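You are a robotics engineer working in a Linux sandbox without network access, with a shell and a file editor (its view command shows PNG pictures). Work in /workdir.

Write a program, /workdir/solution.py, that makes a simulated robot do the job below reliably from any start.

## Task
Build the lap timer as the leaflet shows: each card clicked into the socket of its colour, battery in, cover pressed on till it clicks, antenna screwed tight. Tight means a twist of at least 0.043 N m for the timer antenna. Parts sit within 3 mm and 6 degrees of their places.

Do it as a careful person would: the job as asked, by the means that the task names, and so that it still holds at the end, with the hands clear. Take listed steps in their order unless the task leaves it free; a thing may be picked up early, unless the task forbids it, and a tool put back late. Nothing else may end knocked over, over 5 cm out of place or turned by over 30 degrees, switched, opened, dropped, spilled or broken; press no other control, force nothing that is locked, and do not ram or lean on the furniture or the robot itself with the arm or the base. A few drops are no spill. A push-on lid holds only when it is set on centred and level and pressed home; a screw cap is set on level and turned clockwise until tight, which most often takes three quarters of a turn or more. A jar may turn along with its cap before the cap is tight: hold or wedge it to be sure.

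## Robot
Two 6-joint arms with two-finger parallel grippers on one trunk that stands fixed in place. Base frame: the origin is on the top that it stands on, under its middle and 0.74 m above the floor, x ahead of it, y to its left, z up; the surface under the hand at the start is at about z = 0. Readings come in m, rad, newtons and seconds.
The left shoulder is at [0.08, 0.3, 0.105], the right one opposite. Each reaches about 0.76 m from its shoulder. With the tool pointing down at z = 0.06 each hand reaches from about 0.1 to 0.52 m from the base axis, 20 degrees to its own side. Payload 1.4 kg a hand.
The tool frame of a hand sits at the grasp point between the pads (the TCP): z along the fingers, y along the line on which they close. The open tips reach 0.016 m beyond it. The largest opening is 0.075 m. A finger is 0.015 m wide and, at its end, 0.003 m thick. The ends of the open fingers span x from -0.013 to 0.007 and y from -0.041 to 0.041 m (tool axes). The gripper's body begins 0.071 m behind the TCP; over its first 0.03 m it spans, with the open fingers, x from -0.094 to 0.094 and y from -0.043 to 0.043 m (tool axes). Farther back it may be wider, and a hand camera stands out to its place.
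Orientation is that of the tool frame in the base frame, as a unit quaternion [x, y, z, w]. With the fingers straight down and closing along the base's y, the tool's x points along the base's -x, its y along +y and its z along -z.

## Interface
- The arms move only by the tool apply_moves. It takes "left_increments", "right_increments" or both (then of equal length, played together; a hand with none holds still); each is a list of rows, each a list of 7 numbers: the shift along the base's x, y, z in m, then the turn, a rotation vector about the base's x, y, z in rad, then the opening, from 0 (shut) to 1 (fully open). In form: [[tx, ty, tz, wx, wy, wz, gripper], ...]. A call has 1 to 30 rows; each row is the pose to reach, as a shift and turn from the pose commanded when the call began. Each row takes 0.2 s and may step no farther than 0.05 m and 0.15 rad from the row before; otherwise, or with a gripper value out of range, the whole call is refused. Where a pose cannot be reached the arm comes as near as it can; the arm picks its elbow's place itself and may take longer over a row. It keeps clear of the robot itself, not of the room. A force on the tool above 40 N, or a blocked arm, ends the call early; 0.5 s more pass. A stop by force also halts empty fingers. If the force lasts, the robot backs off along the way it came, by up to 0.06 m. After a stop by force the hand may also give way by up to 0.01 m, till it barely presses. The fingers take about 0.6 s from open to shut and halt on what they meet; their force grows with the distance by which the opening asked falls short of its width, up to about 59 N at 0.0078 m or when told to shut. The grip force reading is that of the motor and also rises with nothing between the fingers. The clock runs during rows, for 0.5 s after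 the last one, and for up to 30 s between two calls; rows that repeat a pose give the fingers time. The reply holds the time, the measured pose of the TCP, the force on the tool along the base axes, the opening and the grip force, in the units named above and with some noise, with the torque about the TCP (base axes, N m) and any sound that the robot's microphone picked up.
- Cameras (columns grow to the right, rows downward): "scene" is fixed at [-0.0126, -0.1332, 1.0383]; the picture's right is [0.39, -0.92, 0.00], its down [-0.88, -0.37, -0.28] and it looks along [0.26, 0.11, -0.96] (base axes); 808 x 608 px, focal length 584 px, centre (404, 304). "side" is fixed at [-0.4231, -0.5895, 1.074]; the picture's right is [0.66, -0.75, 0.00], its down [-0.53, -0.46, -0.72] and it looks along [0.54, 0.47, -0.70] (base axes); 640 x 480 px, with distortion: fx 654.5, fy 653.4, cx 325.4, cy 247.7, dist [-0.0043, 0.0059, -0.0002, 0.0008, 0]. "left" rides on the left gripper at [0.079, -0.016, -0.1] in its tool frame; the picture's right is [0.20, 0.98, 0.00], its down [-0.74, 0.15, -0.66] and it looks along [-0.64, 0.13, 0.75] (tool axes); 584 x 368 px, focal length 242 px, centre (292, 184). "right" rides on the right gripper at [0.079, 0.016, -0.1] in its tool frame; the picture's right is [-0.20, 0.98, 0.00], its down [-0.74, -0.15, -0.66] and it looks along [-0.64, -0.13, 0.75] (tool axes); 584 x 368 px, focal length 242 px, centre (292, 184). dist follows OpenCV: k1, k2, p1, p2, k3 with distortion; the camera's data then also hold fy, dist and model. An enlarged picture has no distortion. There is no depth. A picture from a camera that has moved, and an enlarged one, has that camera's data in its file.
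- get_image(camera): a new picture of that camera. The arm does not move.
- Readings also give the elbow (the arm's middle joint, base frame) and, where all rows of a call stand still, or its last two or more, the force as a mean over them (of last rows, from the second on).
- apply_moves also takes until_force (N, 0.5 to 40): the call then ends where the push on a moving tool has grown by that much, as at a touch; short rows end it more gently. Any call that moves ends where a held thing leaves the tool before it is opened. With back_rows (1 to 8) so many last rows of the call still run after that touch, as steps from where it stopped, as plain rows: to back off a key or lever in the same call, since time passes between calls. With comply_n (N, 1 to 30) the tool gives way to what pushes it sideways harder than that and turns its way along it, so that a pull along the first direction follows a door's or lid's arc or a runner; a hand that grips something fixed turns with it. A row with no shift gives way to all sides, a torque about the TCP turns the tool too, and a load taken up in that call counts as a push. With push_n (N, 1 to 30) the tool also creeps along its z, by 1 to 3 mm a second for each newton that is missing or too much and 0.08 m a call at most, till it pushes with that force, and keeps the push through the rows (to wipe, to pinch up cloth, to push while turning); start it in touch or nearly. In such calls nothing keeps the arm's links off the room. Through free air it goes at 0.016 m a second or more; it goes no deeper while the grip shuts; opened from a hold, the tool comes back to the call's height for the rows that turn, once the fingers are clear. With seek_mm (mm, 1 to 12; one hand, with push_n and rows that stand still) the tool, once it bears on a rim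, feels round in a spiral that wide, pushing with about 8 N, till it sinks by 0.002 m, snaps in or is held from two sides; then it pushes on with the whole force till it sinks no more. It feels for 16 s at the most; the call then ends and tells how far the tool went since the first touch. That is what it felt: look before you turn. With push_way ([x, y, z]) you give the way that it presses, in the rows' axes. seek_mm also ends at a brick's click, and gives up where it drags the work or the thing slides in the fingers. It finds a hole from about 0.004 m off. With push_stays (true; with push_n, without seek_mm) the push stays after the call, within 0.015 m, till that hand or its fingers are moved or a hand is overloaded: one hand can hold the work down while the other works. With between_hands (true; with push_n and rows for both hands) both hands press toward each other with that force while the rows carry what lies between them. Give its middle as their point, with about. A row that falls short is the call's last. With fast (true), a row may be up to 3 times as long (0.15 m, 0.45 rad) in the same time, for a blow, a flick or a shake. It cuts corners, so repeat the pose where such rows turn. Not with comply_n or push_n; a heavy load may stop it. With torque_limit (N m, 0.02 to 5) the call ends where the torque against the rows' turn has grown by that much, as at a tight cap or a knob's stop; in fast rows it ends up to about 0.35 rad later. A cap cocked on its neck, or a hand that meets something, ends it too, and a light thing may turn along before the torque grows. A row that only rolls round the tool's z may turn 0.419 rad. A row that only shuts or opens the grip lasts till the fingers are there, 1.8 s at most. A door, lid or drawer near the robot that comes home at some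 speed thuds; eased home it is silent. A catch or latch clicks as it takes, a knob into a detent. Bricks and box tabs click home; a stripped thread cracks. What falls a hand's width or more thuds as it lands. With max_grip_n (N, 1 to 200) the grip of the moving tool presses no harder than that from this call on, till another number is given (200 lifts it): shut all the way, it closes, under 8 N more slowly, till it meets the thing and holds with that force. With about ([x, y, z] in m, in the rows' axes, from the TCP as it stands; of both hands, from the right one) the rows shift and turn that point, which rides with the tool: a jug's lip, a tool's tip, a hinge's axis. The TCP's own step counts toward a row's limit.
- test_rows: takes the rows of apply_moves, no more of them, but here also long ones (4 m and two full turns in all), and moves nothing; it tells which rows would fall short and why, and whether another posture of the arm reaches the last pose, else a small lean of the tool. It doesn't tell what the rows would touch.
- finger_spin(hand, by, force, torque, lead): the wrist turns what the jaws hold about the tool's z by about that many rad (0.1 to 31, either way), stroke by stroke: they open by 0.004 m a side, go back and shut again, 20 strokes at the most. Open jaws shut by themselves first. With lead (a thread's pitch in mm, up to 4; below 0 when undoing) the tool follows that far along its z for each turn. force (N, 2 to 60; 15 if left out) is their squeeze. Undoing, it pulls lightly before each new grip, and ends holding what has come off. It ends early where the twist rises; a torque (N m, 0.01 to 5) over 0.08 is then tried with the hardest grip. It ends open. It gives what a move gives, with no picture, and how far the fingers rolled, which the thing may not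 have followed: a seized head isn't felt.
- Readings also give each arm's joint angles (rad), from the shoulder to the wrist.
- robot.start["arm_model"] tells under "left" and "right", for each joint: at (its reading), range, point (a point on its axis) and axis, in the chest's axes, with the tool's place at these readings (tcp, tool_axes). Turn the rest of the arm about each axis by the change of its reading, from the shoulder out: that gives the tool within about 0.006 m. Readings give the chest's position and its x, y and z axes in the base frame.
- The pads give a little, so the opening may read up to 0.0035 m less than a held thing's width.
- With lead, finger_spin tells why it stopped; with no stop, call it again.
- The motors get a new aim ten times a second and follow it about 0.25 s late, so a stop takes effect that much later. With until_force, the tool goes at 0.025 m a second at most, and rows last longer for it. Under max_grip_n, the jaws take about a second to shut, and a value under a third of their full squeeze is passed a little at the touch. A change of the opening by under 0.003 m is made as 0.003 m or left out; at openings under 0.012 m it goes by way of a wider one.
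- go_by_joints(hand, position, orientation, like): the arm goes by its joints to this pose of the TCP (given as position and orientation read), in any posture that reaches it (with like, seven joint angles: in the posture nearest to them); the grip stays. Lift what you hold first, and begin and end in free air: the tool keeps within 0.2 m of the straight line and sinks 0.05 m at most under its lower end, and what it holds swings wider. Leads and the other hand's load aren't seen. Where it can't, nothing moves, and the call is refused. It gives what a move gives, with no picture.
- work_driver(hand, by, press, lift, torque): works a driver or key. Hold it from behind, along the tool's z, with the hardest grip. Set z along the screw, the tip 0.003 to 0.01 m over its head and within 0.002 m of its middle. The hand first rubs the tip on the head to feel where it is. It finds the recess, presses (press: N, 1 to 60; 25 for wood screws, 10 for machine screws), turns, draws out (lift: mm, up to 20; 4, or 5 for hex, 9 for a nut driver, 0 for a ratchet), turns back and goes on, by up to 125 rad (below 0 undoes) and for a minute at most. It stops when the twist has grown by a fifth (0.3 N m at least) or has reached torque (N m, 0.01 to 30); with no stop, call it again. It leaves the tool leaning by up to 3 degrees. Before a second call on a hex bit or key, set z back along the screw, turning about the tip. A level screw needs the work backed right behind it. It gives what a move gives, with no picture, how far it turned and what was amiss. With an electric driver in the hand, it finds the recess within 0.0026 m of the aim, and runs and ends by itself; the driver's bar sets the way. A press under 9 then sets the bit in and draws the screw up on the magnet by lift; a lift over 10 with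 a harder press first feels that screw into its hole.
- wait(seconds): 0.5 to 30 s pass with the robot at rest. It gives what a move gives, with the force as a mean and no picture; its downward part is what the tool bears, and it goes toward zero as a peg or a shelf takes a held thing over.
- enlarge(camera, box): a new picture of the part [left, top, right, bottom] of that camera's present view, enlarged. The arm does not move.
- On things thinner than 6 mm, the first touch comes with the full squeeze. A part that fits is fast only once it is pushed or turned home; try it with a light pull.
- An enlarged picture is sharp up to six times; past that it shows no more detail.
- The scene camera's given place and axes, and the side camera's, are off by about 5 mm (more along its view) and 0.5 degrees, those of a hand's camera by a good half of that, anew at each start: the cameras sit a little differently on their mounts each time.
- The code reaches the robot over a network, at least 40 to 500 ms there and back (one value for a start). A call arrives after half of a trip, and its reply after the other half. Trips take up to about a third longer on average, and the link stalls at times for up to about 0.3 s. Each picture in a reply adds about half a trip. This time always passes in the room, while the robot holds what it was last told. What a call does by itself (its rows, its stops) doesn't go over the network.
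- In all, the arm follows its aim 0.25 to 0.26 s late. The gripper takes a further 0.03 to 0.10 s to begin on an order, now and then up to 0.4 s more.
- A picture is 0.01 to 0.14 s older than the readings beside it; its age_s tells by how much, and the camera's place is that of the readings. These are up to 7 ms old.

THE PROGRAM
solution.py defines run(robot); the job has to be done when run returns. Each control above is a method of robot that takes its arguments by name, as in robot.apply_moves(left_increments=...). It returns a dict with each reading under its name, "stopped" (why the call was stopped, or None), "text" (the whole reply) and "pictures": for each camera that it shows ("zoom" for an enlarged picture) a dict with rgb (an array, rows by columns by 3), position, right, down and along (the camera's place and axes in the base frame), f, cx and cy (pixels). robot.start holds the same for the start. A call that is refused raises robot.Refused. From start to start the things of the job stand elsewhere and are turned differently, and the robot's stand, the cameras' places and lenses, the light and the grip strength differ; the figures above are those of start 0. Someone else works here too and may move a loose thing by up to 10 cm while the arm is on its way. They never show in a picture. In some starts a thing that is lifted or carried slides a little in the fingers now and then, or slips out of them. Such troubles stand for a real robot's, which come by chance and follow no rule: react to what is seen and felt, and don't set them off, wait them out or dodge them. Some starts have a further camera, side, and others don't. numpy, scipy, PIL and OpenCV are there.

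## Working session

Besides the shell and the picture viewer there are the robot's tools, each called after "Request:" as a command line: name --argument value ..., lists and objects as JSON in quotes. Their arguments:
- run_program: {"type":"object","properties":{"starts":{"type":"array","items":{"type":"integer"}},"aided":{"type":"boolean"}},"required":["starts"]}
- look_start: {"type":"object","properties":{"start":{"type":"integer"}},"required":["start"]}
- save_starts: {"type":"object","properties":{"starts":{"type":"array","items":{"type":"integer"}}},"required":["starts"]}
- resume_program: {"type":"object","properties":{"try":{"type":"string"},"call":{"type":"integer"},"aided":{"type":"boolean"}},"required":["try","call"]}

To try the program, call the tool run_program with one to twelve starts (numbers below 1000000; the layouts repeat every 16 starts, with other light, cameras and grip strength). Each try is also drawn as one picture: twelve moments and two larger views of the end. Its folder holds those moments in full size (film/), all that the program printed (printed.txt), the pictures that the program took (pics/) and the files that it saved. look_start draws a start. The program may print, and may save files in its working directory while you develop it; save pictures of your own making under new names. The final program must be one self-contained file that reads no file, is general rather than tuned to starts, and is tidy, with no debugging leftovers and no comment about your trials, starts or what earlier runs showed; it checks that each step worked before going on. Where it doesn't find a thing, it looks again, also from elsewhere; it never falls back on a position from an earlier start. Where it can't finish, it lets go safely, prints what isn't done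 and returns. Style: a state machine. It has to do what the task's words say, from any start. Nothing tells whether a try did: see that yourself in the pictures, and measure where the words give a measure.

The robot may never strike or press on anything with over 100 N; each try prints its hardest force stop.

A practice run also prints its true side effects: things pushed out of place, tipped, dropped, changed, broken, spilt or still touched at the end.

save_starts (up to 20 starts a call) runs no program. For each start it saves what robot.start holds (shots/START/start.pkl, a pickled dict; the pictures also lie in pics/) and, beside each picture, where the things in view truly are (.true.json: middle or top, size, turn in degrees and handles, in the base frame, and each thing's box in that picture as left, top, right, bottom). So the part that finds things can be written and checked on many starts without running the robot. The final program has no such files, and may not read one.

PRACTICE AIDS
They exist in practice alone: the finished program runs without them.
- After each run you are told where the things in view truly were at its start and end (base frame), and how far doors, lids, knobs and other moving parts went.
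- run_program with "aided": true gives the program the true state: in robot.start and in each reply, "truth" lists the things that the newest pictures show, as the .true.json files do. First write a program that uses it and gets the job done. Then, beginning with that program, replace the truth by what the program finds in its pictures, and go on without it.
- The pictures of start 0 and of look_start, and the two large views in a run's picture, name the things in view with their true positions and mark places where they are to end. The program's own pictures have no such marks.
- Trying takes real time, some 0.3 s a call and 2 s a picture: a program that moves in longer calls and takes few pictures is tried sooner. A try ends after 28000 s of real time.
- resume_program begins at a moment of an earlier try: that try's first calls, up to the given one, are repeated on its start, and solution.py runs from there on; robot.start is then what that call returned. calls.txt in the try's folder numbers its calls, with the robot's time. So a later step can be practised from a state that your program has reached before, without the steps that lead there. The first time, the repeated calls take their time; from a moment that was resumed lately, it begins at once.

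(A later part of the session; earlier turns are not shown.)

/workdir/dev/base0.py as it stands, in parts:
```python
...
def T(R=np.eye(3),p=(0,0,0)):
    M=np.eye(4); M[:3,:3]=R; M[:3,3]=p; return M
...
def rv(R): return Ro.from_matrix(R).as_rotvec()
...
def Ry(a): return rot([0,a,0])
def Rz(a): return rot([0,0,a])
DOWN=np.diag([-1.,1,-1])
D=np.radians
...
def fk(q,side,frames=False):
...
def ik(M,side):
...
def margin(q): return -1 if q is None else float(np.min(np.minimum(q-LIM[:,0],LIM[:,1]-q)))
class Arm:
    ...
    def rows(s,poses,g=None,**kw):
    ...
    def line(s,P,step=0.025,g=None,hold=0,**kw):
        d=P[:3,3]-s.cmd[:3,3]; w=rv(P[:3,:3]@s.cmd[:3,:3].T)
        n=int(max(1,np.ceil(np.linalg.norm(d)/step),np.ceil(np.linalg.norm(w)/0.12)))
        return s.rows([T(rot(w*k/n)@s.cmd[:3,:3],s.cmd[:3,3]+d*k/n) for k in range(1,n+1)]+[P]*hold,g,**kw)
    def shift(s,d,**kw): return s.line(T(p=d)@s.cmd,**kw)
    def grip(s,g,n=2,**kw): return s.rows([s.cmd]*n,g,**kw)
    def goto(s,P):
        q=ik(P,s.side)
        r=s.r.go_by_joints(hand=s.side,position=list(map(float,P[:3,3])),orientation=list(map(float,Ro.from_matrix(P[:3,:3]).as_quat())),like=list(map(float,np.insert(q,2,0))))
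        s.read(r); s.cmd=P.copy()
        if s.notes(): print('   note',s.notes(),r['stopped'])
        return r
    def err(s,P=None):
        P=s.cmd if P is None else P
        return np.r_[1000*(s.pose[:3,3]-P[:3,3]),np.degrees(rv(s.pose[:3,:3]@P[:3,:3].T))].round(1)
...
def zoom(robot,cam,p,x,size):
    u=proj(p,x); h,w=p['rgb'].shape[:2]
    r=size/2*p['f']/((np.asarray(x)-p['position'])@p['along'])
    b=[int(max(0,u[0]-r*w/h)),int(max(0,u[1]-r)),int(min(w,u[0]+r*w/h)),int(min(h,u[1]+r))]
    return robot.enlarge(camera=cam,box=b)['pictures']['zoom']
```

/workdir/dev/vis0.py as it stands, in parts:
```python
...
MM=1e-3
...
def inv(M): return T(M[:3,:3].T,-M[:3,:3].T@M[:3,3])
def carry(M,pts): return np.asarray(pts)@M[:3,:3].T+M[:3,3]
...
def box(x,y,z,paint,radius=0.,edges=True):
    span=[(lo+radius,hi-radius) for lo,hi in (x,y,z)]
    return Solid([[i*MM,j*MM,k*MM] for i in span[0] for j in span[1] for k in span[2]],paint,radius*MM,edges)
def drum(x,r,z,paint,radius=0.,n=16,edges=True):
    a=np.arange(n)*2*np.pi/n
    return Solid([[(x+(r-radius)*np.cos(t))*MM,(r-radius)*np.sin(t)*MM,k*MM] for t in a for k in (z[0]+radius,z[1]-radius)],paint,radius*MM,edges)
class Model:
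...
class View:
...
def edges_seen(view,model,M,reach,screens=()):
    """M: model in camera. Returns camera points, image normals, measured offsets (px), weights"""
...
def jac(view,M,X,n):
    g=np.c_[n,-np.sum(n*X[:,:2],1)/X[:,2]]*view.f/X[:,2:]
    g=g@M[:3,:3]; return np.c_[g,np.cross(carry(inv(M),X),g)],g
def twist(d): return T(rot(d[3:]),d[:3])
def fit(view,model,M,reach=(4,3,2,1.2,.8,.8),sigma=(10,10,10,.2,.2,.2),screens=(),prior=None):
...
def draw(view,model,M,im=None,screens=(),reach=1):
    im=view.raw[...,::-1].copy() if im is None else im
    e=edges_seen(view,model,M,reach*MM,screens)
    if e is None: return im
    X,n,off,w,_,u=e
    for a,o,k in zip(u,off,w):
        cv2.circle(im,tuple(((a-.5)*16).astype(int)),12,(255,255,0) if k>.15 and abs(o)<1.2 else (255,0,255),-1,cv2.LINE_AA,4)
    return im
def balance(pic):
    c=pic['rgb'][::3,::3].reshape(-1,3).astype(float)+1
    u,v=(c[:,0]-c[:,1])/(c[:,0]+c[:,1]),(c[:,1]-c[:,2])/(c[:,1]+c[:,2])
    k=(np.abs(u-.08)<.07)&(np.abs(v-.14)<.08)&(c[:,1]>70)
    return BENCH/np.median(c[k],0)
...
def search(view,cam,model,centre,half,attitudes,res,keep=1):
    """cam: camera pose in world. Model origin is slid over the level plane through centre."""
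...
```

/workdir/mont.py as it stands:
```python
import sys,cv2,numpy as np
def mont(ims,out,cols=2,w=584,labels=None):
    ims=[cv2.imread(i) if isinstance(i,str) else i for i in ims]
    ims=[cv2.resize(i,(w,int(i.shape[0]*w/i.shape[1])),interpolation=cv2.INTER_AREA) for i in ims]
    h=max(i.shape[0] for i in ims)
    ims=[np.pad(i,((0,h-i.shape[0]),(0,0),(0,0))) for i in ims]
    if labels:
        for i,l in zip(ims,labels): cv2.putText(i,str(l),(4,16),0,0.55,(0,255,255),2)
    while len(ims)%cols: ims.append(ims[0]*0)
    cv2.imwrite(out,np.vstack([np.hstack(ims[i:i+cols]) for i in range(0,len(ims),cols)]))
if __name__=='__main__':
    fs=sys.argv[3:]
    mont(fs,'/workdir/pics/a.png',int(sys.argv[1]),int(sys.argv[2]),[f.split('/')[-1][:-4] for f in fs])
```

```bash
cd /workdir/dev; cat > e3.py <<'EOF'
def run(robot):
    L=Arm(robot,'left'); Rr=Arm(robot,'right'); sc=robot.start['pictures']['scene']
    out=[]
    def keep(tag,p,A=L): out.append(dict(tag=tag,pic=p,q=A.q.copy(),pose=A.pose.copy(),w=A.width,side=A.side))
    C=np.array([0.25,0.285,0.01])
    L.goto(T(DOWN,[0.25,0.2,0.14]))
    Rr.shift([0,0,0.03]); Rr.goto(T(Rz(0.9)@Ry(-0.3)@DOWN,[0.3,-0.03,0.17]))
    # low side views of the base: camera on the low side, looking along -y .. +y
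    for az,tilt,p in [(90,45,[0.25,0.20,0.085]),(60,45,[0.25,0.2,0.085]),(0,45,[0.30,0.3,0.08]),(0,45,[0.30,0.38,0.1]),(0,45,[0.31,0.22,0.08])]:
        P=T(Rz(D(az))@Ry(D(-tilt))@DOWN,p); q=ik(P,'left'); print(az,q)
        if margin(q)<0.02: continue
        try: L.goto(T(p=(0,0,0.05))@P); L.line(P)
        except robot.Refused as e: print(e); continue
        w=robot.get_image(camera='left')['pictures']['left']; keep('side',w)
        keep('side',robot.enlarge(camera='left',box=[146,0,438,184])['pictures']['zoom'])
        L.shift([0,0,0.05])
    L.goto(T(Rz(-0.8)@DOWN,[0.2,0.17,0.13]))
    for A in (L,Rr):
        for g in (1,0.6,0.3,0):
            A.grip(g,max_grip_n=5)
            keep('finger',robot.enlarge(camera=A.side,box=[178,105,406,249])['pictures']['zoom'],A)
            keep('fingerw',robot.get_image(camera=A.side)['pictures'][A.side],A)
    c=np.array([0.84,-0.27,-0.47]); c/=np.linalg.norm(c); n=np.array([0.27,-0.53,0.8]); n-=c*(c@n); n/=np.linalg.norm(n); w=np.cross(n,c)
    h=np.array([0.31,0.02,0.085])
    A=T(np.array([-c,w,-n]).T,h+0.004*c); B=T(np.array([np.cross(-n,c),-n,c]).T,h-0.008*c)
    Rr.grip(0.4); L.grip(0.4)
    Rr.goto(A); print(Rr.err())
    L.goto(B@T(p=(0,0,-0.06))); print(L.err())
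    keep('ho',robot.get_image(camera='left')['pictures']['left'])
    print(robot.test_rows(left_increments=[[*map(float,0.06*c),0,0,0,0.4]])['text'])
    L.line(B@T(p=(0,0,-0.015)),step=0.01); print(L.err(),L.force)
    keep('ho',robot.get_image(camera='left')['pictures']['left'])
    L.line(B,step=0.005); print(L.err(),L.force)
    keep('ho',robot.get_image(camera='left')['pictures']['left'])
    keep('ho',robot.get_image(camera='right')['pictures']['right'],Rr)
    keep('ho',zoom(robot,'scene',sc,h,0.25))
    Rr.line(A@T(p=(0,0,-0.04))); print(Rr.err())
    pickle.dump(out,open('data.pkl','wb'))
EOF
cat base0.py e3.py > ../solution.py
```

```text
(no output)
```

Request:
run_program --starts '[7]' --aided true

```text
start 7: the program ran to its end; ended at 51 s after 56 calls; force stops 0; side effects: none; picture: runs/009_start7/film.png
truly, at the start (base frame, m): timer battery middle [0.114, 0.003, 0.011], turned 45.0 degrees; red receiver card middle [0.271, -0.011, 0.006], turned -53.0 degrees; yellow receiver card middle [0.427, 0.144, 0.006], turned -67.0 degrees; green receiver card middle [0.191, 0.308, 0.008], turned 169.0 degrees; blue receiver card middle [0.398, -0.007, 0.006], turned -65.0 degrees; white controller card middle [0.394, 0.057, 0.006], turned 178.0 degrees; timer cover middle [0.238, 0.095, 0.019], turned -7.0 degrees; timer antenna middle [0.344, 0.393, 0.045], turned -72.0 degrees; card holder middle [0.374, 0.301, 0.007], turned -72.0 degrees; black thumb nut middle [0.275, -0.32, 0.11], turned -90.0 degrees; propeller guard middle [0.275, -0.238, 0.111], turned -90.0 degrees; broken red propeller middle [0.284, -0.232, 0.071], turned -145.0 degrees; black thumb nut middle [0.275, -0.156, 0.11], turned -90.0 degrees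; thrust rig leaflet middle [0.574, -0.37, 0.133], turned -90.0 degrees; lap timer leaflet middle [0.572, 0.158, 0.133], turned -93.0 degrees; scrap tray middle [0.34, -0.56, 0.015], turned -90.0 degrees
truly, at the end (base frame, m): timer battery middle [0.114, 0.003, 0.011], turned 45.0 degrees; red receiver card middle [0.271, -0.011, 0.006], turned -53.0 degrees; yellow receiver card middle [0.427, 0.144, 0.006], turned -67.0 degrees; green receiver card middle [0.191, 0.308, 0.008], turned 169.0 degrees; blue receiver card middle [0.398, -0.007, 0.006], turned -65.0 degrees; white controller card middle [0.394, 0.057, 0.006], turned 178.0 degrees; timer cover middle [0.238, 0.095, 0.019], turned -7.0 degrees; timer antenna middle [0.344, 0.393, 0.045], turned -72.0 degrees; black thumb nut middle [0.275, -0.156, 0.11], turned -90.0 degrees; propeller guard middle [0.275, -0.238, 0.111], turned -90.0 degrees; lap timer leaflet middle [0.572, 0.158, 0.133], turned -93.0 degrees; card holder middle [0.374, 0.301, 0.007], turned -72.0 degrees; black thumb nut middle [0.275, -0.32, 0.11], turned -90.0 degrees
   note ['right hand out of reach, approached as far as the arm can: row 2 (row 2: joint 4 at its end (1 is at the shoulder); short by 0.009 m and 0.0 rad)'] None
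90 [0.776  0.177  1.9179 1.6578 2.0998 2.5173]
60 [ 0.8726 -0.0434  2.1155  1.399   2.2976  2.0461]
0 [-0.     -0.6976  2.6133  0.4405  1.5708 -0.    ]
0 [-0.4804 -0.5922  2.4827  0.5256  1.2379 -0.353 ]
0 [ 0.455  -0.5365  2.5398  0.4064  1.8868  0.3331]
[ 0.6 -0.1  5.   0.1 -1.   0.3]
[ 0.8 -1.5  0.2  0.5  0.2  0. ]
every row is in reach
[ 0.3  0.3  1.3 -0.2 -0.3  0.2] [ 0.  -0.9  0.8]
[-3.1  0.8  0.4 -0.1 -0.  -0.3] [-1.8  0.3  0.1]
[-0.5  0.3 -9.  -1.1  0.4 -0.2]
```

```bash
cd /workdir/dev; python3 - <<'EOF'
from t1 import *
d=pickle.load(open('../runs/009_start7/data.pkl','rb'))
print([(i,e['tag']) for i,e in enumerate(d)])
g=lambda i:d[i]['pic']['rgb'][...,::-1].copy()
mont([g(i) for i in (1,3,5,6,10,12,22,24,25,26)],'../pics/a.png',3,540)
EOF
```

```text
[(0, 'side'), (1, 'side'), (2, 'side'), (3, 'side'), (4, 'side'), (5, 'side'), (6, 'finger'), (7, 'fingerw'), (8, 'finger'), (9, 'fingerw'), (10, 'finger'), (11, 'fingerw'), (12, 'finger'), (13, 'fingerw'), (14, 'finger'), (15, 'fingerw'), (16, 'finger'), (17, 'fingerw'), (18, 'finger'), (19, 'fingerw'), (20, 'finger'), (21, 'fingerw'), (22, 'ho'), (23, 'ho'), (24, 'ho'), (25, 'ho'), (26, 'ho')]
```

View /workdir/pics/a.png

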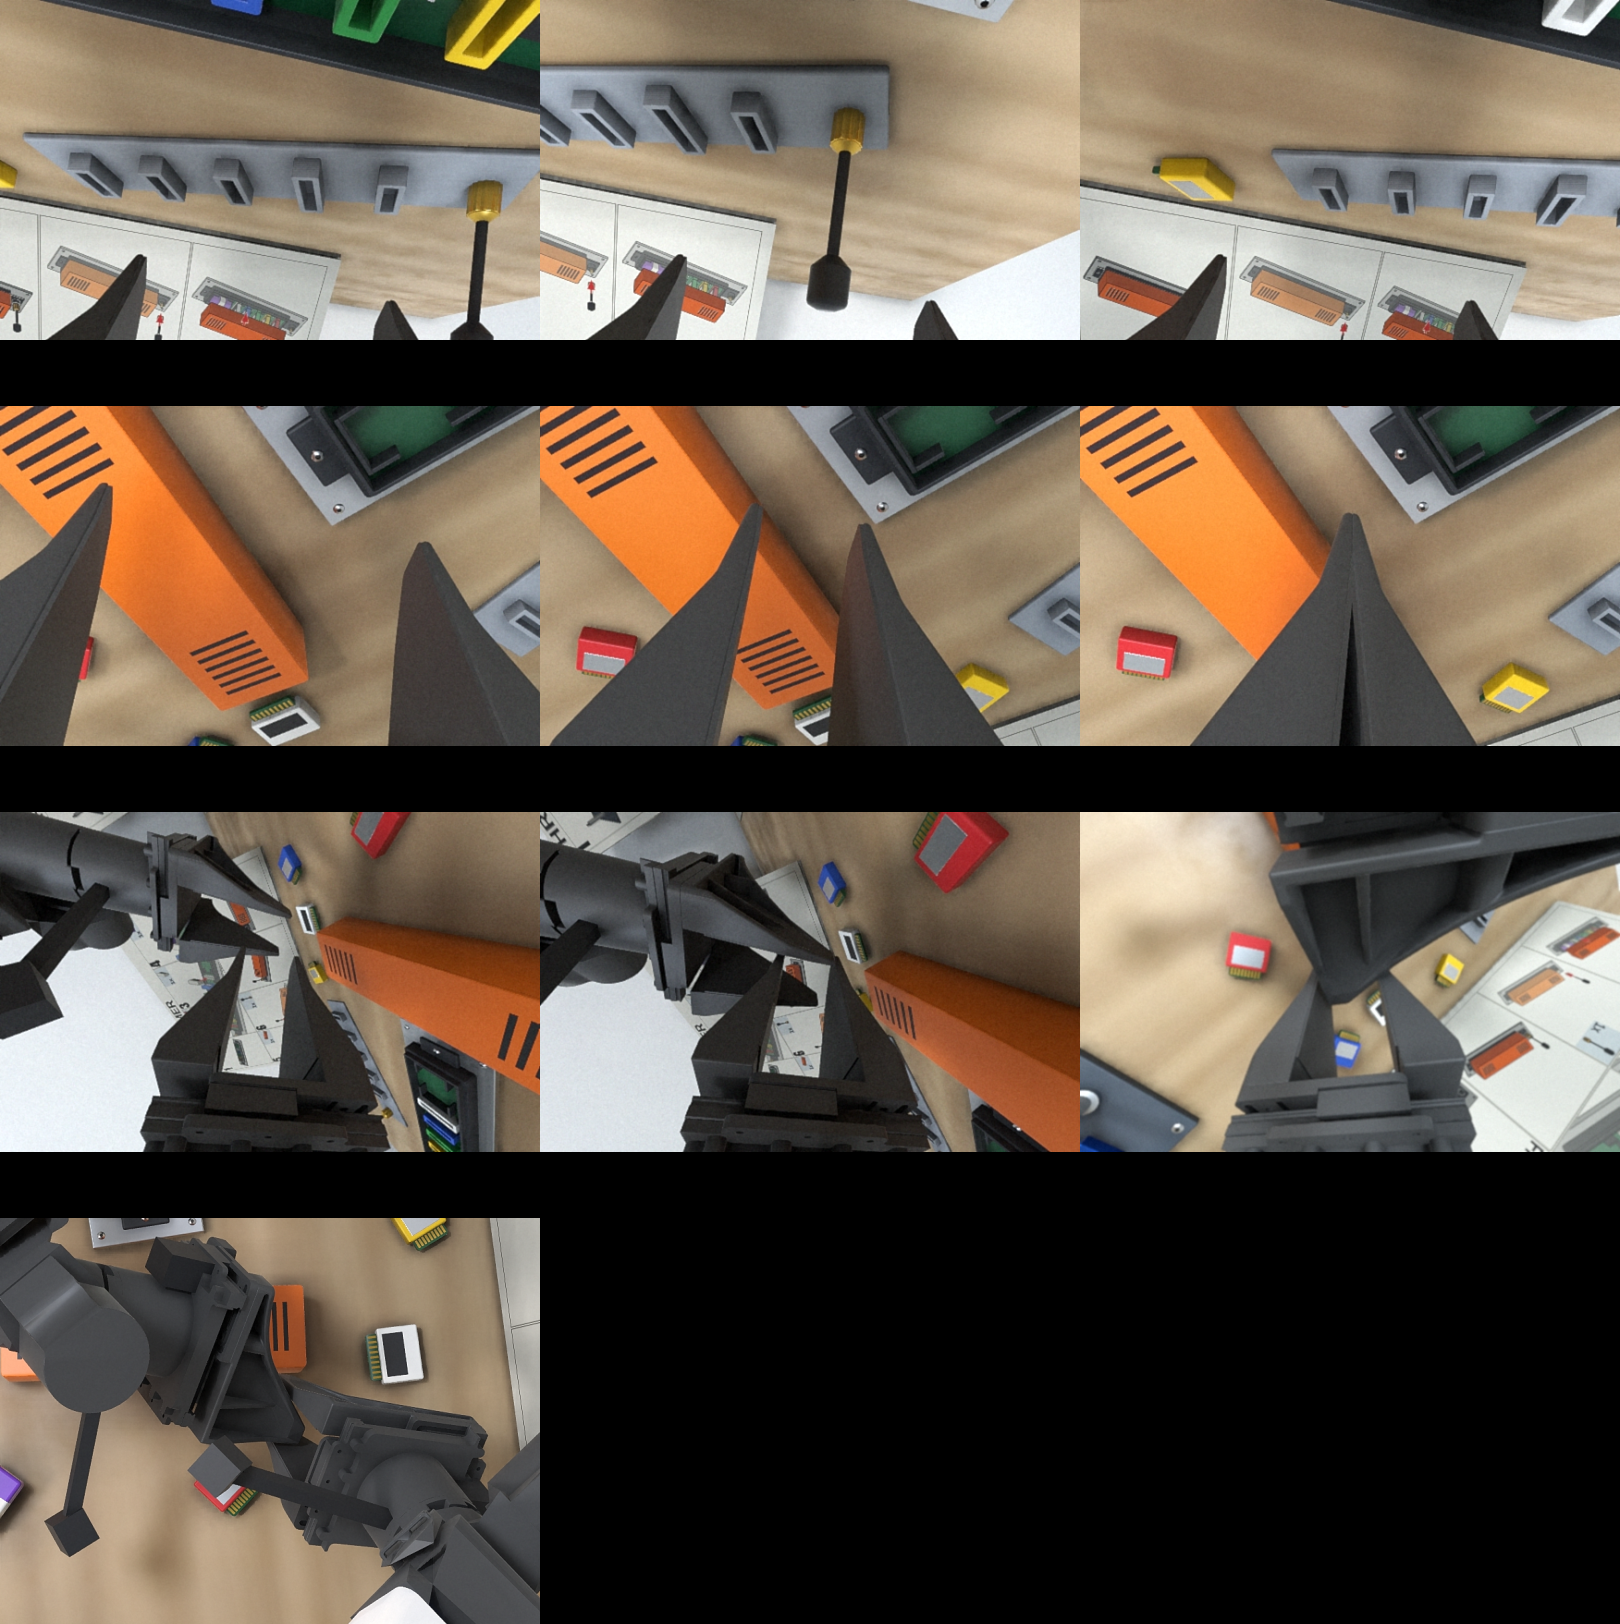

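```bash
cd /workdir/dev; cat > bundle.py <<'EOF'
from vis0 import *
import sys; sys.path.append("/workdir")
from mont import mont
def bundle(builder,P,views,poses,fixed=(),iters=(3,3,2.5,2,2,1.5,1.2,1,1),screens=None,sig=(20,20,20,.1,.1,.1),prior_sigma=3.):
    names=[k for k in P if k not in fixed]; P0=dict(P)
    for reach in iters:
        m=builder(P); dP=[]
        for k in names:
            m2=builder({**P,k:P[k]+0.01})
            # point motion through the owner's corner motion (least squares affine per solid)
            dd=np.zeros_like(m.pts); dr=np.zeros(len(m.pts))
            for j,(a,b) in enumerate(zip(m.solids,m2.solids)):
                o=m.owner==j
                if not o.any(): continue
                A=np.linalg.lstsq(np.c_[a.corners,np.ones(len(a.corners))],(b.corners-a.corners)/0.01,rcond=None)[0]
                dd[o]=np.c_[m.pts[o],np.ones(o.sum())]@A; dr[o]=(b.radius-a.radius)/0.01
            dP.append((dd,dr))
        H=np.eye(len(names))/prior_sigma**2; gsum=np.array([(P0[k]-P[k])/prior_sigma**2 for k in names]); tot=[]
        for i,v in views.items():
            sc=screens[i] if screens else ()
            poses[i],q,_=fit(v,m,poses[i],reach=(reach,),sigma=sig,screens=sc); tot.append(q)
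            e=edges_seen(v,m,poses[i],reach*MM,sc)
            if e is None: continue
            X,n,off,w,idx,u=e; J,g=jac(v,poses[i],X,n)
            K=np.array([np.sum(g*a[idx],1)+b[idx]*np.linalg.norm(g,axis=1) for a,b in dP]).T
            c=max(.8,reach*.5*v.f/np.median(X[:,2])*MM); k=w/(1+(off/c)**2)
            A=J.T@(J*k[:,None])+np.diag(1/(np.array(sig)*[MM,MM,MM,1,1,1])**2); B=J.T@(K*k[:,None]); Ai=np.linalg.inv(A)
            H+=K.T@(K*k[:,None])-B.T@Ai@B; gsum+=K.T@(k*off)-B.T@Ai@(J.T@(k*off))
        d=np.linalg.solve(H,gsum)
        for k,x in zip(names,d): P[k]+=x
    sd=np.sqrt(np.diag(np.linalg.inv(H)))
    print('quality',np.mean(tot).round(3),{k:(round(float(P[k]),2),round(float(s),2)) for k,s in zip(names,sd)})
    return builder(P)
EOF
cat > t2.py <<'EOF'
from bundle import *
d=pickle.load(open('../runs/006_start7/data.pkl','rb')); poses=pickle.load(open('poses.pkl','rb'))
P=dict(pl=130,pw=38,pz=4,t0=-92,t1=106,tw=27,tz=15,e0=-124,e1=120,ew=16,ez=7,l0=-88,l1=102,lw=22.5,lz=20,bz=11,s0=-68,pitch=26,sx=5.2,sw=15.2,sz=20,b0=52,b1=99,bw=12.6,bh=19,px=-108,pr=8,ph=18,cz=12)
def builder(P):
    p=type('P',(),P)
    S=[box((-p.pl,p.pl),(-p.pw,p.pw),(0,p.pz),'grey',.3)]
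    for x,y in (((p.t0,p.t1),(-p.tw,-p.lw)),((p.t0,p.t1),(p.lw,p.tw)),((p.t0,p.l0),(-p.tw,p.tw)),((p.l1,p.t1),(-p.tw,p.tw))): S.append(box(x,y,(p.pz,p.tz),'black',.8))
    for x,y in (((p.l0-1.7,p.l1+1.7),(-p.lw-1.7,-p.lw)),((p.l0-1.7,p.l1+1.7),(p.lw,p.lw+1.7)),((p.l0-1.7,p.l0),(-p.lw,p.lw)),((p.l1,p.l1+1.7),(-p.lw,p.lw))): S.append(box(x,y,(p.bz,p.lz),'black',.3))
    S+=[box((p.e0,p.t0),(-p.ew,p.ew),(p.pz,p.ez),'black',.5),box((p.t1,p.e1),(-p.ew,p.ew),(p.pz,p.ez),'black',.5),box((p.l0,p.l1),(-p.lw,p.lw),(p.pz,p.bz),'board',0,False)]
    for k,c in enumerate(['red','yellow','green','blue','white']):
        w=p.sw+3.5*(k==4); x=p.s0+p.pitch*k
        S.append(box((x-p.sx,x+p.sx),(-w,w),(p.bz,p.sz),c,.5))
    for x in ((p.b0-2,p.b0),(p.b1,p.b1+2)): S.append(box(x,(-p.bw-2,p.bw+2),(p.bz,p.bh),'black',.2))
    for x in ((p.b0,p.b0+12),(p.b1-12,p.b1)):
        for y in ((-p.bw-2,-p.bw),(p.bw,p.bw+2)): S.append(box(x,y,(p.bz,p.bh),'black',.2))
    S.append(drum(p.px,p.pr,(p.ez,p.ph),'black',.5))
    for k,y in enumerate((-9,8,-7,10)):
        x=p.s0+p.pitch*(k+.5); S.append(box((x-2,x+2),(y-2,y+2),(p.bz,p.cz),'grey'))
    return Model(S)
if __name__=='__main__':
    views={i:View(d[i]['pic'],balance(d[i]['pic'])) for i in poses}
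    W=views[3].pose@poses[3]
    for i in (0,1,2): views[i]=View(d[i]['pic'],balance(d[3]['pic'])); poses[i]=inv(views[i].pose)@W
    d2=pickle.load(open('../runs/009_start7/data.pkl','rb'))
    m=builder(P)
    for i in (0,4,6,7):
        v=View(d2[i]['pic'],balance(d2[i]['pic'])); views[100+i]=v
        s,W=search(v,v.pose,m,np.array([0.247,0.285,0.002]),(0.015,0.015),[Rz(D(-89))],1*MM)[0]
        poses[100+i],q,n=fit(v,m,inv(v.pose)@W,reach=(6,4,3,2,1.5,1.5),sigma=(20,20,20,.1,.1,.1)); print(i,q,n)
    m=bundle(builder,P,views,poses,fixed=('pitch',))
    pickle.dump((P,poses),open('timer.pkl','wb'))
    mont([draw(views[i],m,poses[i]) for i in (0,87,100,106)],'../pics/a.png',2,808)
EOF
python3 t2.py
```

```text
0 0.7046979865771812 105
4 0.0 0
6 0.6709677419354839 104
7 0.6634146341463415 408
quality 0.745 {'pl': (130.42, 0.05), 'pw': (37.76, 0.03), 'pz': (1.51, 0.12), 't0': (-89.57, 0.06), 't1': (107.77, 0.05), 'tw': (26.9, 0.02), 'tz': (14.07, 0.13), 'e0': (-121.72, 0.06), 'e1': (121.85, 0.05), 'ew': (15.83, 0.02), 'ez': (4.8, 0.11), 'l0': (-84.84, 0.05), 'l1': (103.06, 0.06), 'lw': (22.09, 0.02), 'lz': (18.14, 0.1), 'bz': (8.46, 0.1), 's0': (-66.8, 0.05), 'sx': (5.08, 0.01), 'sw': (15.12, 0.01), 'sz': (18.12, 0.1), 'b0': (52.21, 0.05), 'b1': (99.06, 0.05), 'bw': (12.61, 0.02), 'bh': (17.21, 0.11), 'px': (-109.48, 0.15), 'pr': (8.2, 0.15), 'ph': (15.43, 0.29), 'cz': (9.57, 0.11)}
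```

View /workdir/pics/a.png

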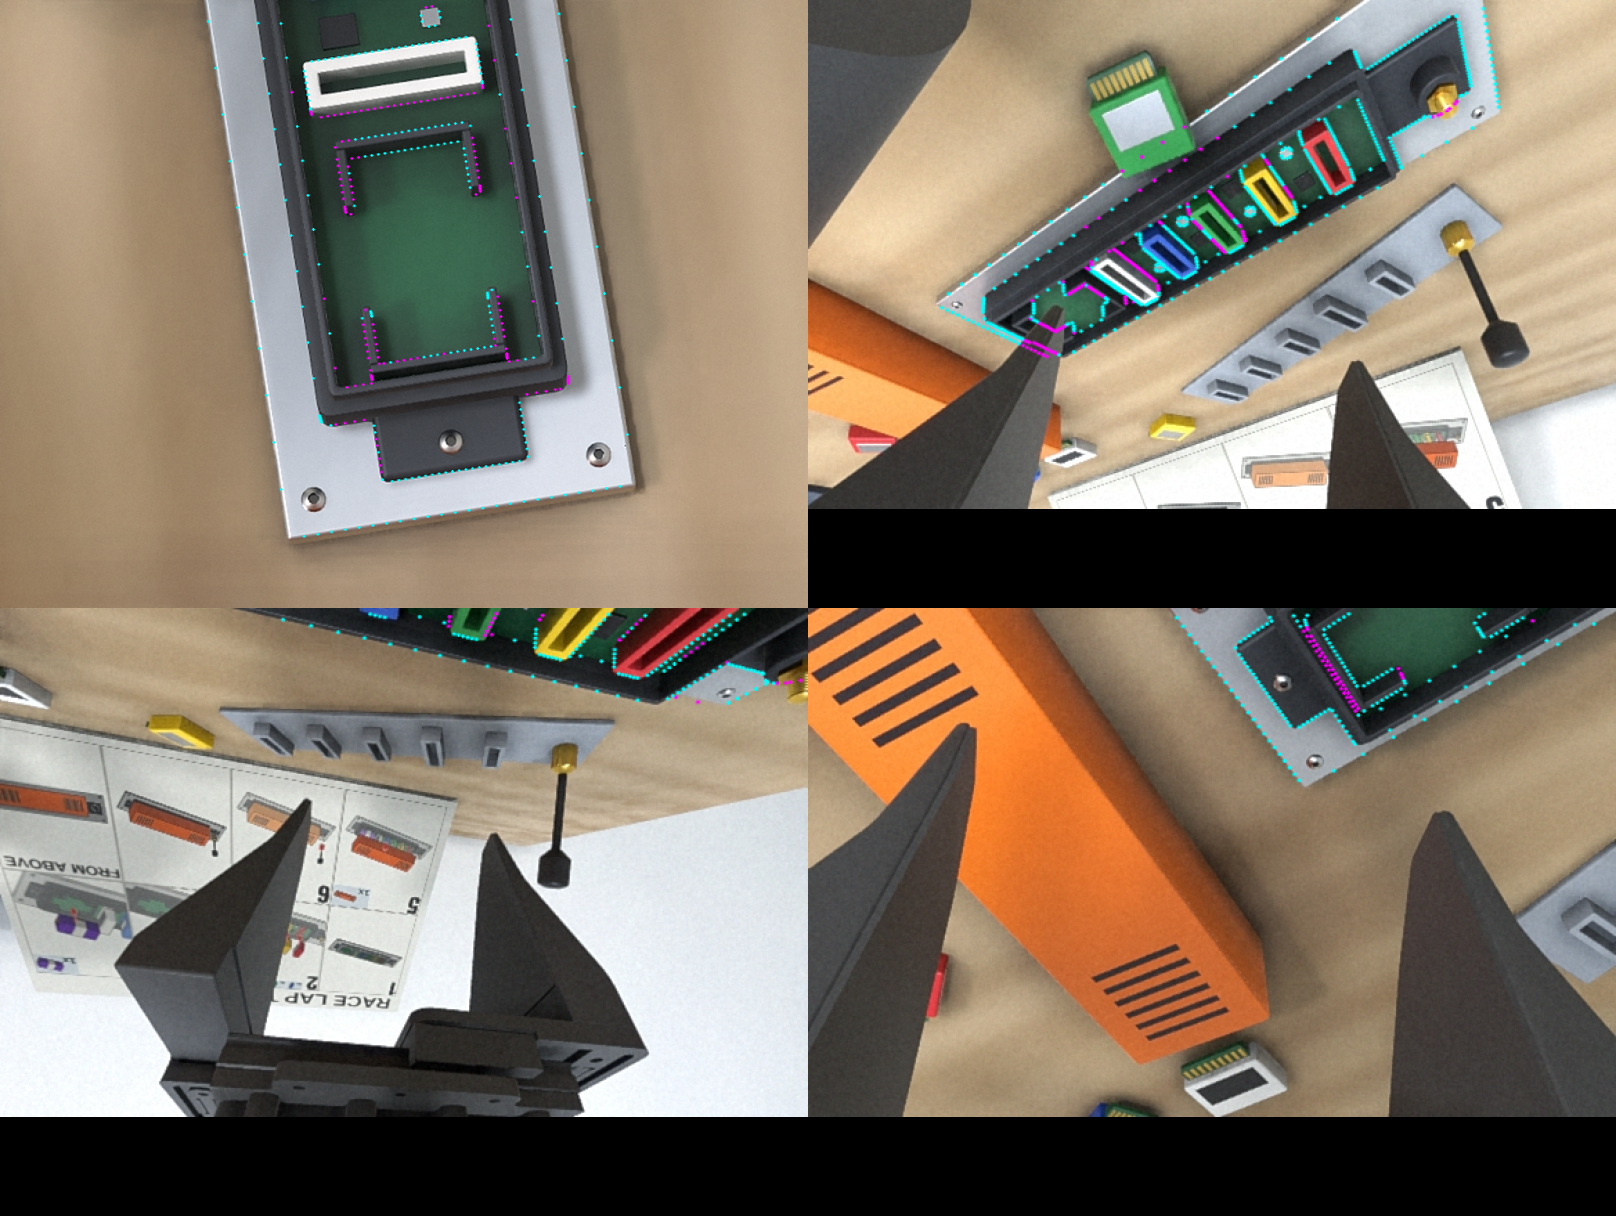

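```bash
cd /workdir/dev; cat > k1.py <<'EOF'
from vis0 import *
from scipy.optimize import least_squares
d=pickle.load(open('../runs/006_start7/data.pkl','rb')); P,poses=pickle.load(open('timer.pkl','rb'))
I=[i for i in poses if 10<i<100]
Q=np.array([ik(d[i]['pose'],'left') for i in I]); Qr=np.array([d[i]['q'] for i in I])
print('ik vs q',np.abs(Q-Qr).max(0))
mounts=[inv(d[i]['pose'])@View(d[i]['pic'],1).pose for i in I]
MOUNT=T(Ro.from_matrix([m[:3,:3] for m in mounts]).mean().as_matrix(),np.mean([m[:3,3] for m in mounts],0)); print(MOUNT,np.std([m[:3,3] for m in mounts],0))
def gravity(q,side='left'):
    t,F=fk(q,side,True); s=1 if side=='left' else -1
    coms=[(1,(0,0,0.13),1.2),(2,(-0.05,0,0.12),0.9),(3,(0,0,0.05),0.45),(4,(0,0,0.03),0.4),(5,(0,0,0.08),0.6)]
    tau=np.zeros(6); axes=[F[0][:3,2]*-s,F[1][:3,1],F[2][:3,1],F[3][:3,1],F[4][:3,0]*-s,F[5][:3,2]*-s]
    for k,c,m in coms:
        x=carry(F[k],c)
        for j in range(k+1): tau[j]+=axes[j]@np.cross(x-F[j][:3,3],[0,0,-9.81*m])
    return tau
G=np.array([gravity(q) for q in Qr]); print(G.mean(0),G.std(0))
S=np.sign(np.vstack([Qr[:1]-ik(T(DOWN,[0.3,0.25,0.14]),'left'),np.diff(Qr,axis=0)]))
def res(x,use):
    W=T(Rz(x[2]-np.pi/2),[0.25+x[0],0.285+x[1],0.0025]); out=[]
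    for n,i in enumerate(I):
        q=Qr[n]; dq=x[3:9]+use[0]*x[15:21]*G[n]+use[1]*x[21:27]*S[n]+use[2]*x[27:33]*np.tanh(G[n]/0.1)+use[3]*x[33:39]*(q-Qr.mean(0))+use[4]*(x[39:45]*np.sin(q)+x[45:51]*np.cos(q))
        C=fk(q+dq,'left')@MOUNT@twist(x[9:15])
        E=inv(W)@C@poses[i]
        out.append(np.r_[E[:3,3]*1000,np.degrees(rv(E[:3,:3]))*3])
    return np.array(out)
for use in [(0,0,0,0,0),(1,0,0,0,0),(0,1,0,0,0),(1,1,0,0,0),(1,0,1,0,0),(1,1,1,0,0),(1,0,0,1,0),(1,1,1,1,0),(1,1,1,1,1)]:
    sg=np.r_[.02,.02,.05,[.05]*6,[.003]*3,[.005]*3,[.03]*36]
    r=least_squares(lambda x:np.r_[res(x,use).ravel(),x/sg],np.zeros(51)); x=r.x
    print(use,res(x,use).std(0).round(2)/[1,1,1,3,3,3]); print('   W',x[:3],'off',np.degrees(x[3:9]).round(2),'cam',(x[9:12]*1000).round(1),np.degrees(x[12:15]).round(2))
    for k,nm in enumerate(['flex','dir','gsign','scale']):
        if use[k]: print('   ',nm,np.degrees(x[15+6*k:21+6*k]).round(2))
EOF
python3 k1.py
```

```text
ik vs q [0.0031 0.0027 0.0027 0.0024 0.003  0.0044]
[[ 0.2046 -0.7378 -0.6432  0.0789]
 [ 0.9789  0.1533  0.1355 -0.0168]
 [-0.0014 -0.6574  0.7536 -0.0998]
 [ 0.      0.      0.      1.    ]] [0.0005 0.0005 0.0003]
[ 0.      1.4709  4.799   0.2027  0.017  -0.    ] [0.     1.2264 0.1196 0.2002 0.1057 0.    ]
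(0, 0, 0, 0, 0) [0.61   0.9    0.5    0.2333 0.1633 0.1667]
   W [-0.0052  0.0082 -0.002 ] off [ 0.42 -0.3   0.67 -0.38  1.49 -0.79] cam [ 1.2 -0.9 -0.8] [ 0.03 -0.09 -0.1 ]
(1, 0, 0, 0, 0) [0.52   0.57   0.54   0.2333 0.1633 0.1667]
   W [-0.0065  0.0084 -0.0011] off [ 0.47 -0.91  0.58 -0.82  1.54 -0.68] cam [ 1.2  0.6 -2.2] [ 0.04 -0.12 -0.13]
    flex [ 0.    0.15  0.15  0.69 -0.3   0.  ]
(0, 1, 0, 0, 0) [0.58   0.81   0.48   0.24   0.1633 0.15  ]
   W [-0.0046  0.0081 -0.0012] off [ 0.46 -0.15  0.45 -0.32  1.52 -0.69] cam [ 1.3 -1.3 -0.4] [ 0.02 -0.1  -0.11]
    dir [-0.1  -0.02  0.03 -0.02 -0.01  0.  ]
(1, 1, 0, 0, 0) [0.51   0.53   0.53   0.2267 0.1533 0.15  ]
   W [-0.0059  0.0083 -0.0009] off [ 0.48 -0.78  0.01 -0.81  1.56 -0.66] cam [ 1.3  0.4 -2. ] [ 0.03 -0.13 -0.13]
    flex [-0.    0.16  0.24  0.6  -0.46 -0.  ]
    dir [-0.08 -0.03  0.03  0.01 -0.03 -0.01]
(1, 0, 1, 0, 0) [0.48   0.42   0.45   0.1767 0.16   0.1667]
   W [-0.0068  0.0085 -0.0014] off [ 0.46 -1.03  1.81 -0.96  1.53 -0.72] cam [ 1.2  1.  -2.6] [ 0.06 -0.11 -0.12]
    flex [-0.    0.08 -0.21  0.34 -0.82 -0.  ]
    gsign [-0.    0.21  0.65  0.18  0.08  0.  ]
(1, 1, 1, 0, 0) [0.46 0.36 0.44 0.17 0.15 0.15]
   W [-0.006   0.0084 -0.0012] off [ 0.47 -0.86  1.4  -0.92  1.55 -0.69] cam [ 1.3  0.7 -2.3] [ 0.05 -0.11 -0.12]
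    flex [ 0.    0.08 -0.13  0.22 -1.05 -0.  ]
    dir [-0.08 -0.01  0.04  0.01 -0.02 -0.01]
    gsign [0.   0.2  0.5  0.19 0.1  0.  ]
(1, 0, 0, 1, 0) [0.5    0.44   0.49   0.2067 0.16   0.16  ]
   W [-0.0064  0.0083 -0.0015] off [ 0.45 -0.22 -1.23 -1.12  1.52 -0.73] cam [ 1.2  1.4 -3.1] [ 0.03 -0.12 -0.12]
    flex [ 0.   -0.29  0.58  0.76  0.05 -0.  ]
    scale [-0.2   2.94 -0.09  1.05  0.27  0.01]
(1, 1, 1, 1, 0) [0.46   0.3    0.44   0.1633 0.14   0.1433]
   W [-0.0058  0.0084 -0.0012] off [ 0.47 -0.54  0.67 -1.02  1.52 -0.68] cam [ 1.3  0.9 -2.5] [ 0.04 -0.11 -0.12]
    flex [ 0.   -0.1   0.09  0.26 -0.24 -0.  ]
    dir [-0.09 -0.02  0.03 -0.01 -0.03 -0.03]
    gsign [ 0.    0.18  0.24  0.18  0.12 -0.  ]
    scale [-0.01  1.39  0.22  0.9   0.62  0.06]
(1, 1, 1, 1, 1) [0.44   0.29   0.42   0.1533 0.1333 0.14  ]
   W [-0.0058  0.0084 -0.0007] off [ 0.5  -1.39  0.08 -0.9   0.68 -0.63] cam [ 1.3  0.9 -2.5] [ 0.04 -0.1  -0.12]
    flex [-0.   -0.19  0.06  0.29 -0.11  0.  ]
    dir [-0.1  -0.02  0.03 -0.01 -0.03 -0.03]
    gsign [0.   0.14 0.03 0.17 0.07 0.  ]
    scale [-0.35  1.09  0.13  0.48  0.3   0.14]
```

```bash
cd /workdir/dev; cat > e4.py <<'EOF'
def run(robot):
    out=[]
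    for side,p in (('left',[0.27,0.15,0.11]),('right',[0.25,-0.05,0.13])):
        A=Arm(robot,side); s=1 if side=='left' else -1
        A.goto(T(Rz(-0.6*s)@DOWN,p)); q0=ik(A.cmd,side); rng=np.random.default_rng(0); q=q0.copy()
        seq=[0.03,0,0,0.035,0.04,0.042,0.044,0.04,0.035,0.03,0.025,0.02,0.015,0.01,0.005,0,-0.005,-0.01,-0.03,-0.03,-0.03,0,0.005,0.01]
        for v in seq:
            q=q0+v*np.array([1,-1,1,-1,1,1]); A.rows([fk(q,side)])
            out.append((side,v,A.q-q0,A.force,A.last['clock']))
        A.goto(fk([-0.8,-0.6,1.9,1.2,1.57,0],side))
    pickle.dump(out,open('data.pkl','wb'))
EOF
cat base0.py e4.py > ../solution.py
```

```text
(no output)
```

Request:
run_program --starts '[7,13,2,20]' --aided true

```text
start 7: the program ran to its end; ended at 51 s after 52 calls; force stops 0; side effects: none; picture: runs/010_start7/film.png
truly, at the start (base frame, m): timer battery middle [0.114, 0.003, 0.011], turned 45.0 degrees; red receiver card middle [0.271, -0.011, 0.006], turned -53.0 degrees; yellow receiver card middle [0.427, 0.144, 0.006], turned -67.0 degrees; green receiver card middle [0.191, 0.308, 0.008], turned 169.0 degrees; blue receiver card middle [0.398, -0.007, 0.006], turned -65.0 degrees; white controller card middle [0.394, 0.057, 0.006], turned 178.0 degrees; timer cover middle [0.238, 0.095, 0.019], turned -7.0 degrees; timer antenna middle [0.344, 0.393, 0.045], turned -72.0 degrees; card holder middle [0.374, 0.301, 0.007], turned -72.0 degrees; black thumb nut middle [0.275, -0.32, 0.11], turned -90.0 degrees; propeller guard middle [0.275, -0.238, 0.111], turned -90.0 degrees; broken red propeller middle [0.284, -0.232, 0.071], turned -145.0 degrees; black thumb nut middle [0.275, -0.156, 0.11], turned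 -90.0 degrees; thrust rig leaflet middle [0.574, -0.37, 0.133], turned -90.0 degrees; lap timer leaflet middle [0.572, 0.158, 0.133], turned -93.0 degrees; scrap tray middle [0.34, -0.56, 0.015], turned -90.0 degrees
truly, at the end (base frame, m): timer battery middle [0.114, 0.003, 0.011], turned 45.0 degrees; red receiver card middle [0.271, -0.011, 0.006], turned -53.0 degrees; yellow receiver card middle [0.427, 0.144, 0.006], turned -67.0 degrees; green receiver card middle [0.191, 0.308, 0.008], turned 169.0 degrees; blue receiver card middle [0.398, -0.007, 0.006], turned -65.0 degrees; white controller card middle [0.394, 0.057, 0.006], turned 178.0 degrees; timer cover middle [0.238, 0.095, 0.019], turned -7.0 degrees; timer antenna middle [0.344, 0.393, 0.045], turned -72.0 degrees; black thumb nut middle [0.275, -0.32, 0.11], turned -90.0 degrees; green test propeller middle [0.222, -0.545, 0.023], turned -90.0 degrees; propeller peg middle [0.222, -0.545, 0.013], turned -90.0 degrees; propeller guard middle [0.275, -0.238, 0.111], turned -90.0 degrees; broken red propeller middle [0.284, -0.232, 0.071], turned -145.0 degrees; scrap tray middle [0.34, -0.56, 0.015], turned -90.0 degrees; card holder middle [0.374, 0.301, 0.007], turned -72.0 degrees; black thumb nut middle [0.275, -0.156, 0.11], turned -90.0 degrees

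start 13: the program ran to its end; ended at 51 s after 52 calls; force stops 0; side effects: none; picture: runs/010_start13/film.png
truly, at the start (base frame, m): timer battery middle [0.45, -0.06, 0.011], turned -178.0 degrees; red receiver card middle [0.455, 0.138, 0.006], turned 38.0 degrees; yellow receiver card middle [0.381, -0.025, 0.006], turned 103.0 degrees; green receiver card middle [0.445, 0.267, 0.006], turned -5.0 degrees; blue receiver card middle [0.156, -0.055, 0.006], turned -57.0 degrees; white controller card middle [0.385, 0.063, 0.006], turned 71.0 degrees; timer cover middle [0.386, -0.2, 0.019], turned -35.0 degrees; timer antenna middle [0.375, 0.356, 0.045], turned -90.0 degrees; black thumb nut middle [0.325, -0.306, 0.11], turned -90.0 degrees; card holder middle [0.375, 0.26, 0.007], turned -90.0 degrees; propeller guard middle [0.325, -0.388, 0.111], turned -90.0 degrees; spinner nut middle [0.325, -0.388, 0.086], turned -90.0 degrees; broken red propeller middle [0.334, -0.382, 0.071], turned -145.0 degrees; black thumb nut middle [0.325, -0.47, 0.11], turned -90.0 degrees; lap timer leaflet middle [0.622, 0.118, 0.133], turned -86.0 degrees; thrust rig leaflet middle [0.624, -0.52, 0.133], turned -90.0 degrees
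truly, at the end (base frame, m): timer battery middle [0.45, -0.06, 0.011], turned -178.0 degrees; red receiver card middle [0.455, 0.138, 0.006], turned 38.0 degrees; yellow receiver card middle [0.381, -0.025, 0.006], turned 103.0 degrees; green receiver card middle [0.445, 0.267, 0.006], turned -5.0 degrees; blue receiver card middle [0.156, -0.055, 0.006], turned -57.0 degrees; white controller card middle [0.385, 0.063, 0.006], turned 71.0 degrees; timer cover middle [0.386, -0.2, 0.019], turned -35.0 degrees; timer antenna middle [0.375, 0.356, 0.045], turned -90.0 degrees; black thumb nut middle [0.325, -0.47, 0.11], turned -90.0 degrees; propeller guard middle [0.325, -0.388, 0.111], turned -90.0 degrees; spinner nut middle [0.325, -0.388, 0.086], turned -90.0 degrees; broken red propeller middle [0.334, -0.382, 0.071], turned -145.0 degrees; black thumb nut middle [0.325, -0.306, 0.11], turned -90.0 degrees; green test propeller middle [0.272, -0.695, 0.023], turned -90.0 degrees; propeller peg middle [0.272, -0.695, 0.013], turned -90.0 degrees; card holder middle [0.375, 0.26, 0.007], turned -90.0 degrees

start 2: the program ran to its end; ended at 52 s after 52 calls; force stops 0; side effects: none; picture: runs/010_start2/film.png
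truly, at the start (base frame, m): timer battery middle [0.294, 0.026, 0.011], turned 1.0 degrees; red receiver card middle [0.132, -0.012, 0.006], turned 40.0 degrees; yellow receiver card middle [0.24, 0.145, 0.01], turned 0.0 degrees; green receiver card middle [0.268, 0.457, 0.006], turned -44.0 degrees; blue receiver card middle [0.255, 0.203, 0.008], turned -22.0 degrees; white controller card middle [0.377, 0.343, 0.006], turned -65.0 degrees; timer cover middle [0.097, -0.131, 0.019], turned -13.0 degrees; timer antenna middle [0.312, 0.332, 0.045], turned -90.0 degrees; card holder middle [0.312, 0.236, 0.007], turned -90.0 degrees; propeller guard middle [0.225, -0.288, 0.11], turned -90.0 degrees; spinner nut middle [0.225, -0.288, 0.086], turned -90.0 degrees; broken red propeller middle [0.234, -0.282, 0.071], turned -145.0 degrees; thrust rig leaflet middle [0.524, -0.42, 0.133], turned -90.0 degrees; lap timer leaflet middle [0.521, 0.157, 0.133], turned -90.0 degrees; black thumb nut middle [0.225, -0.37, 0.11], turned -90.0 degrees; black thumb nut middle [0.225, -0.206, 0.11], turned -90.0 degrees
truly, at the end (base frame, m): timer battery middle [0.294, 0.026, 0.011], turned 1.0 degrees; red receiver card middle [0.132, -0.012, 0.006], turned 40.0 degrees; yellow receiver card middle [0.24, 0.145, 0.01], turned 0.0 degrees; green receiver card middle [0.268, 0.457, 0.006], turned -44.0 degrees; blue receiver card middle [0.255, 0.203, 0.008], turned -22.0 degrees; white controller card middle [0.377, 0.343, 0.006], turned -65.0 degrees; timer cover middle [0.097, -0.131, 0.019], turned -13.0 degrees; timer antenna middle [0.312, 0.332, 0.045], turned -90.0 degrees; black thumb nut middle [0.225, -0.37, 0.11], turned -90.0 degrees; propeller guard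 middle [0.225, -0.288, 0.11], turned -90.0 degrees; spinner nut middle [0.225, -0.288, 0.086], turned -90.0 degrees; broken red propeller middle [0.234, -0.282, 0.071], turned -145.0 degrees; green test propeller middle [0.172, -0.595, 0.023], turned -90.0 degrees; black thumb nut middle [0.225, -0.206, 0.11], turned -90.0 degrees; propeller peg middle [0.172, -0.595, 0.013], turned -90.0 degrees; scrap tray middle [0.29, -0.61, 0.015], turned -90.0 degrees

start 20: the program ran to its end; ended at 59 s after 52 calls; force stops 0; side effects: none; picture: runs/010_start20/film.png
truly, at the start (base frame, m): timer battery middle [0.164, 0.064, 0.011], turned 97.0 degrees; red receiver card middle [0.15, -0.002, 0.006], turned -23.0 degrees; yellow receiver card middle [0.442, -0.291, 0.006], turned -69.0 degrees; green receiver card middle [0.364, -0.118, 0.006], turned -153.0 degrees; blue receiver card middle [0.114, -0.147, 0.006], turned 47.0 degrees; white controller card middle [0.368, 0.007, 0.006], turned 105.0 degrees; timer cover middle [0.415, -0.19, 0.019], turned -3.0 degrees; timer antenna middle [0.417, 0.259, 0.045], turned -94.0 degrees; black thumb nut middle [0.325, -0.306, 0.11], turned -90.0 degrees; propeller guard middle [0.325, -0.388, 0.111], turned -90.0 degrees; spinner nut middle [0.325, -0.388, 0.086], turned -90.0 degrees; broken red propeller middle [0.334, -0.382, 0.071], turned -145.0 degrees; card holder middle [0.411, 0.164, 0.007], turned -94.0 degrees; black thumb nut middle [0.325, -0.47, 0.11], turned -90.0 degrees; lap timer leaflet middle [0.579, 0.101, 0.133], turned -85.0 degrees; thrust rig leaflet middle [0.624, -0.52, 0.133], turned -90.0 degrees
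truly, at the end (base frame, m): timer battery middle [0.164, 0.064, 0.011], turned 97.0 degrees; red receiver card middle [0.15, -0.002, 0.006], turned -23.0 degrees; yellow receiver card middle [0.442, -0.291, 0.006], turned -69.0 degrees; green receiver card middle [0.364, -0.118, 0.006], turned -153.0 degrees; blue receiver card middle [0.114, -0.147, 0.006], turned 47.0 degrees; white controller card middle [0.368, 0.007, 0.006], turned 105.0 degrees; timer cover middle [0.415, -0.19, 0.019], turned -3.0 degrees; timer antenna middle [0.417, 0.259, 0.045], turned -94.0 degrees; black thumb nut middle [0.325, -0.47, 0.11], turned -90.0 degrees; propeller guard middle [0.325, -0.388, 0.111], turned -90.0 degrees; spinner nut middle [0.325, -0.388, 0.086], turned -90.0 degrees; broken red propeller middle [0.334, -0.382, 0.071], turned -145.0 degrees; black thumb nut middle [0.325, -0.306, 0.11], turned -90.0 degrees; green test propeller middle [0.272, -0.695, 0.023], turned -90.0 degrees; propeller peg middle [0.272, -0.695, 0.013], turned -90.0 degrees; scrap tray middle [0.39, -0.71, 0.015], turned -90.0 degrees
```

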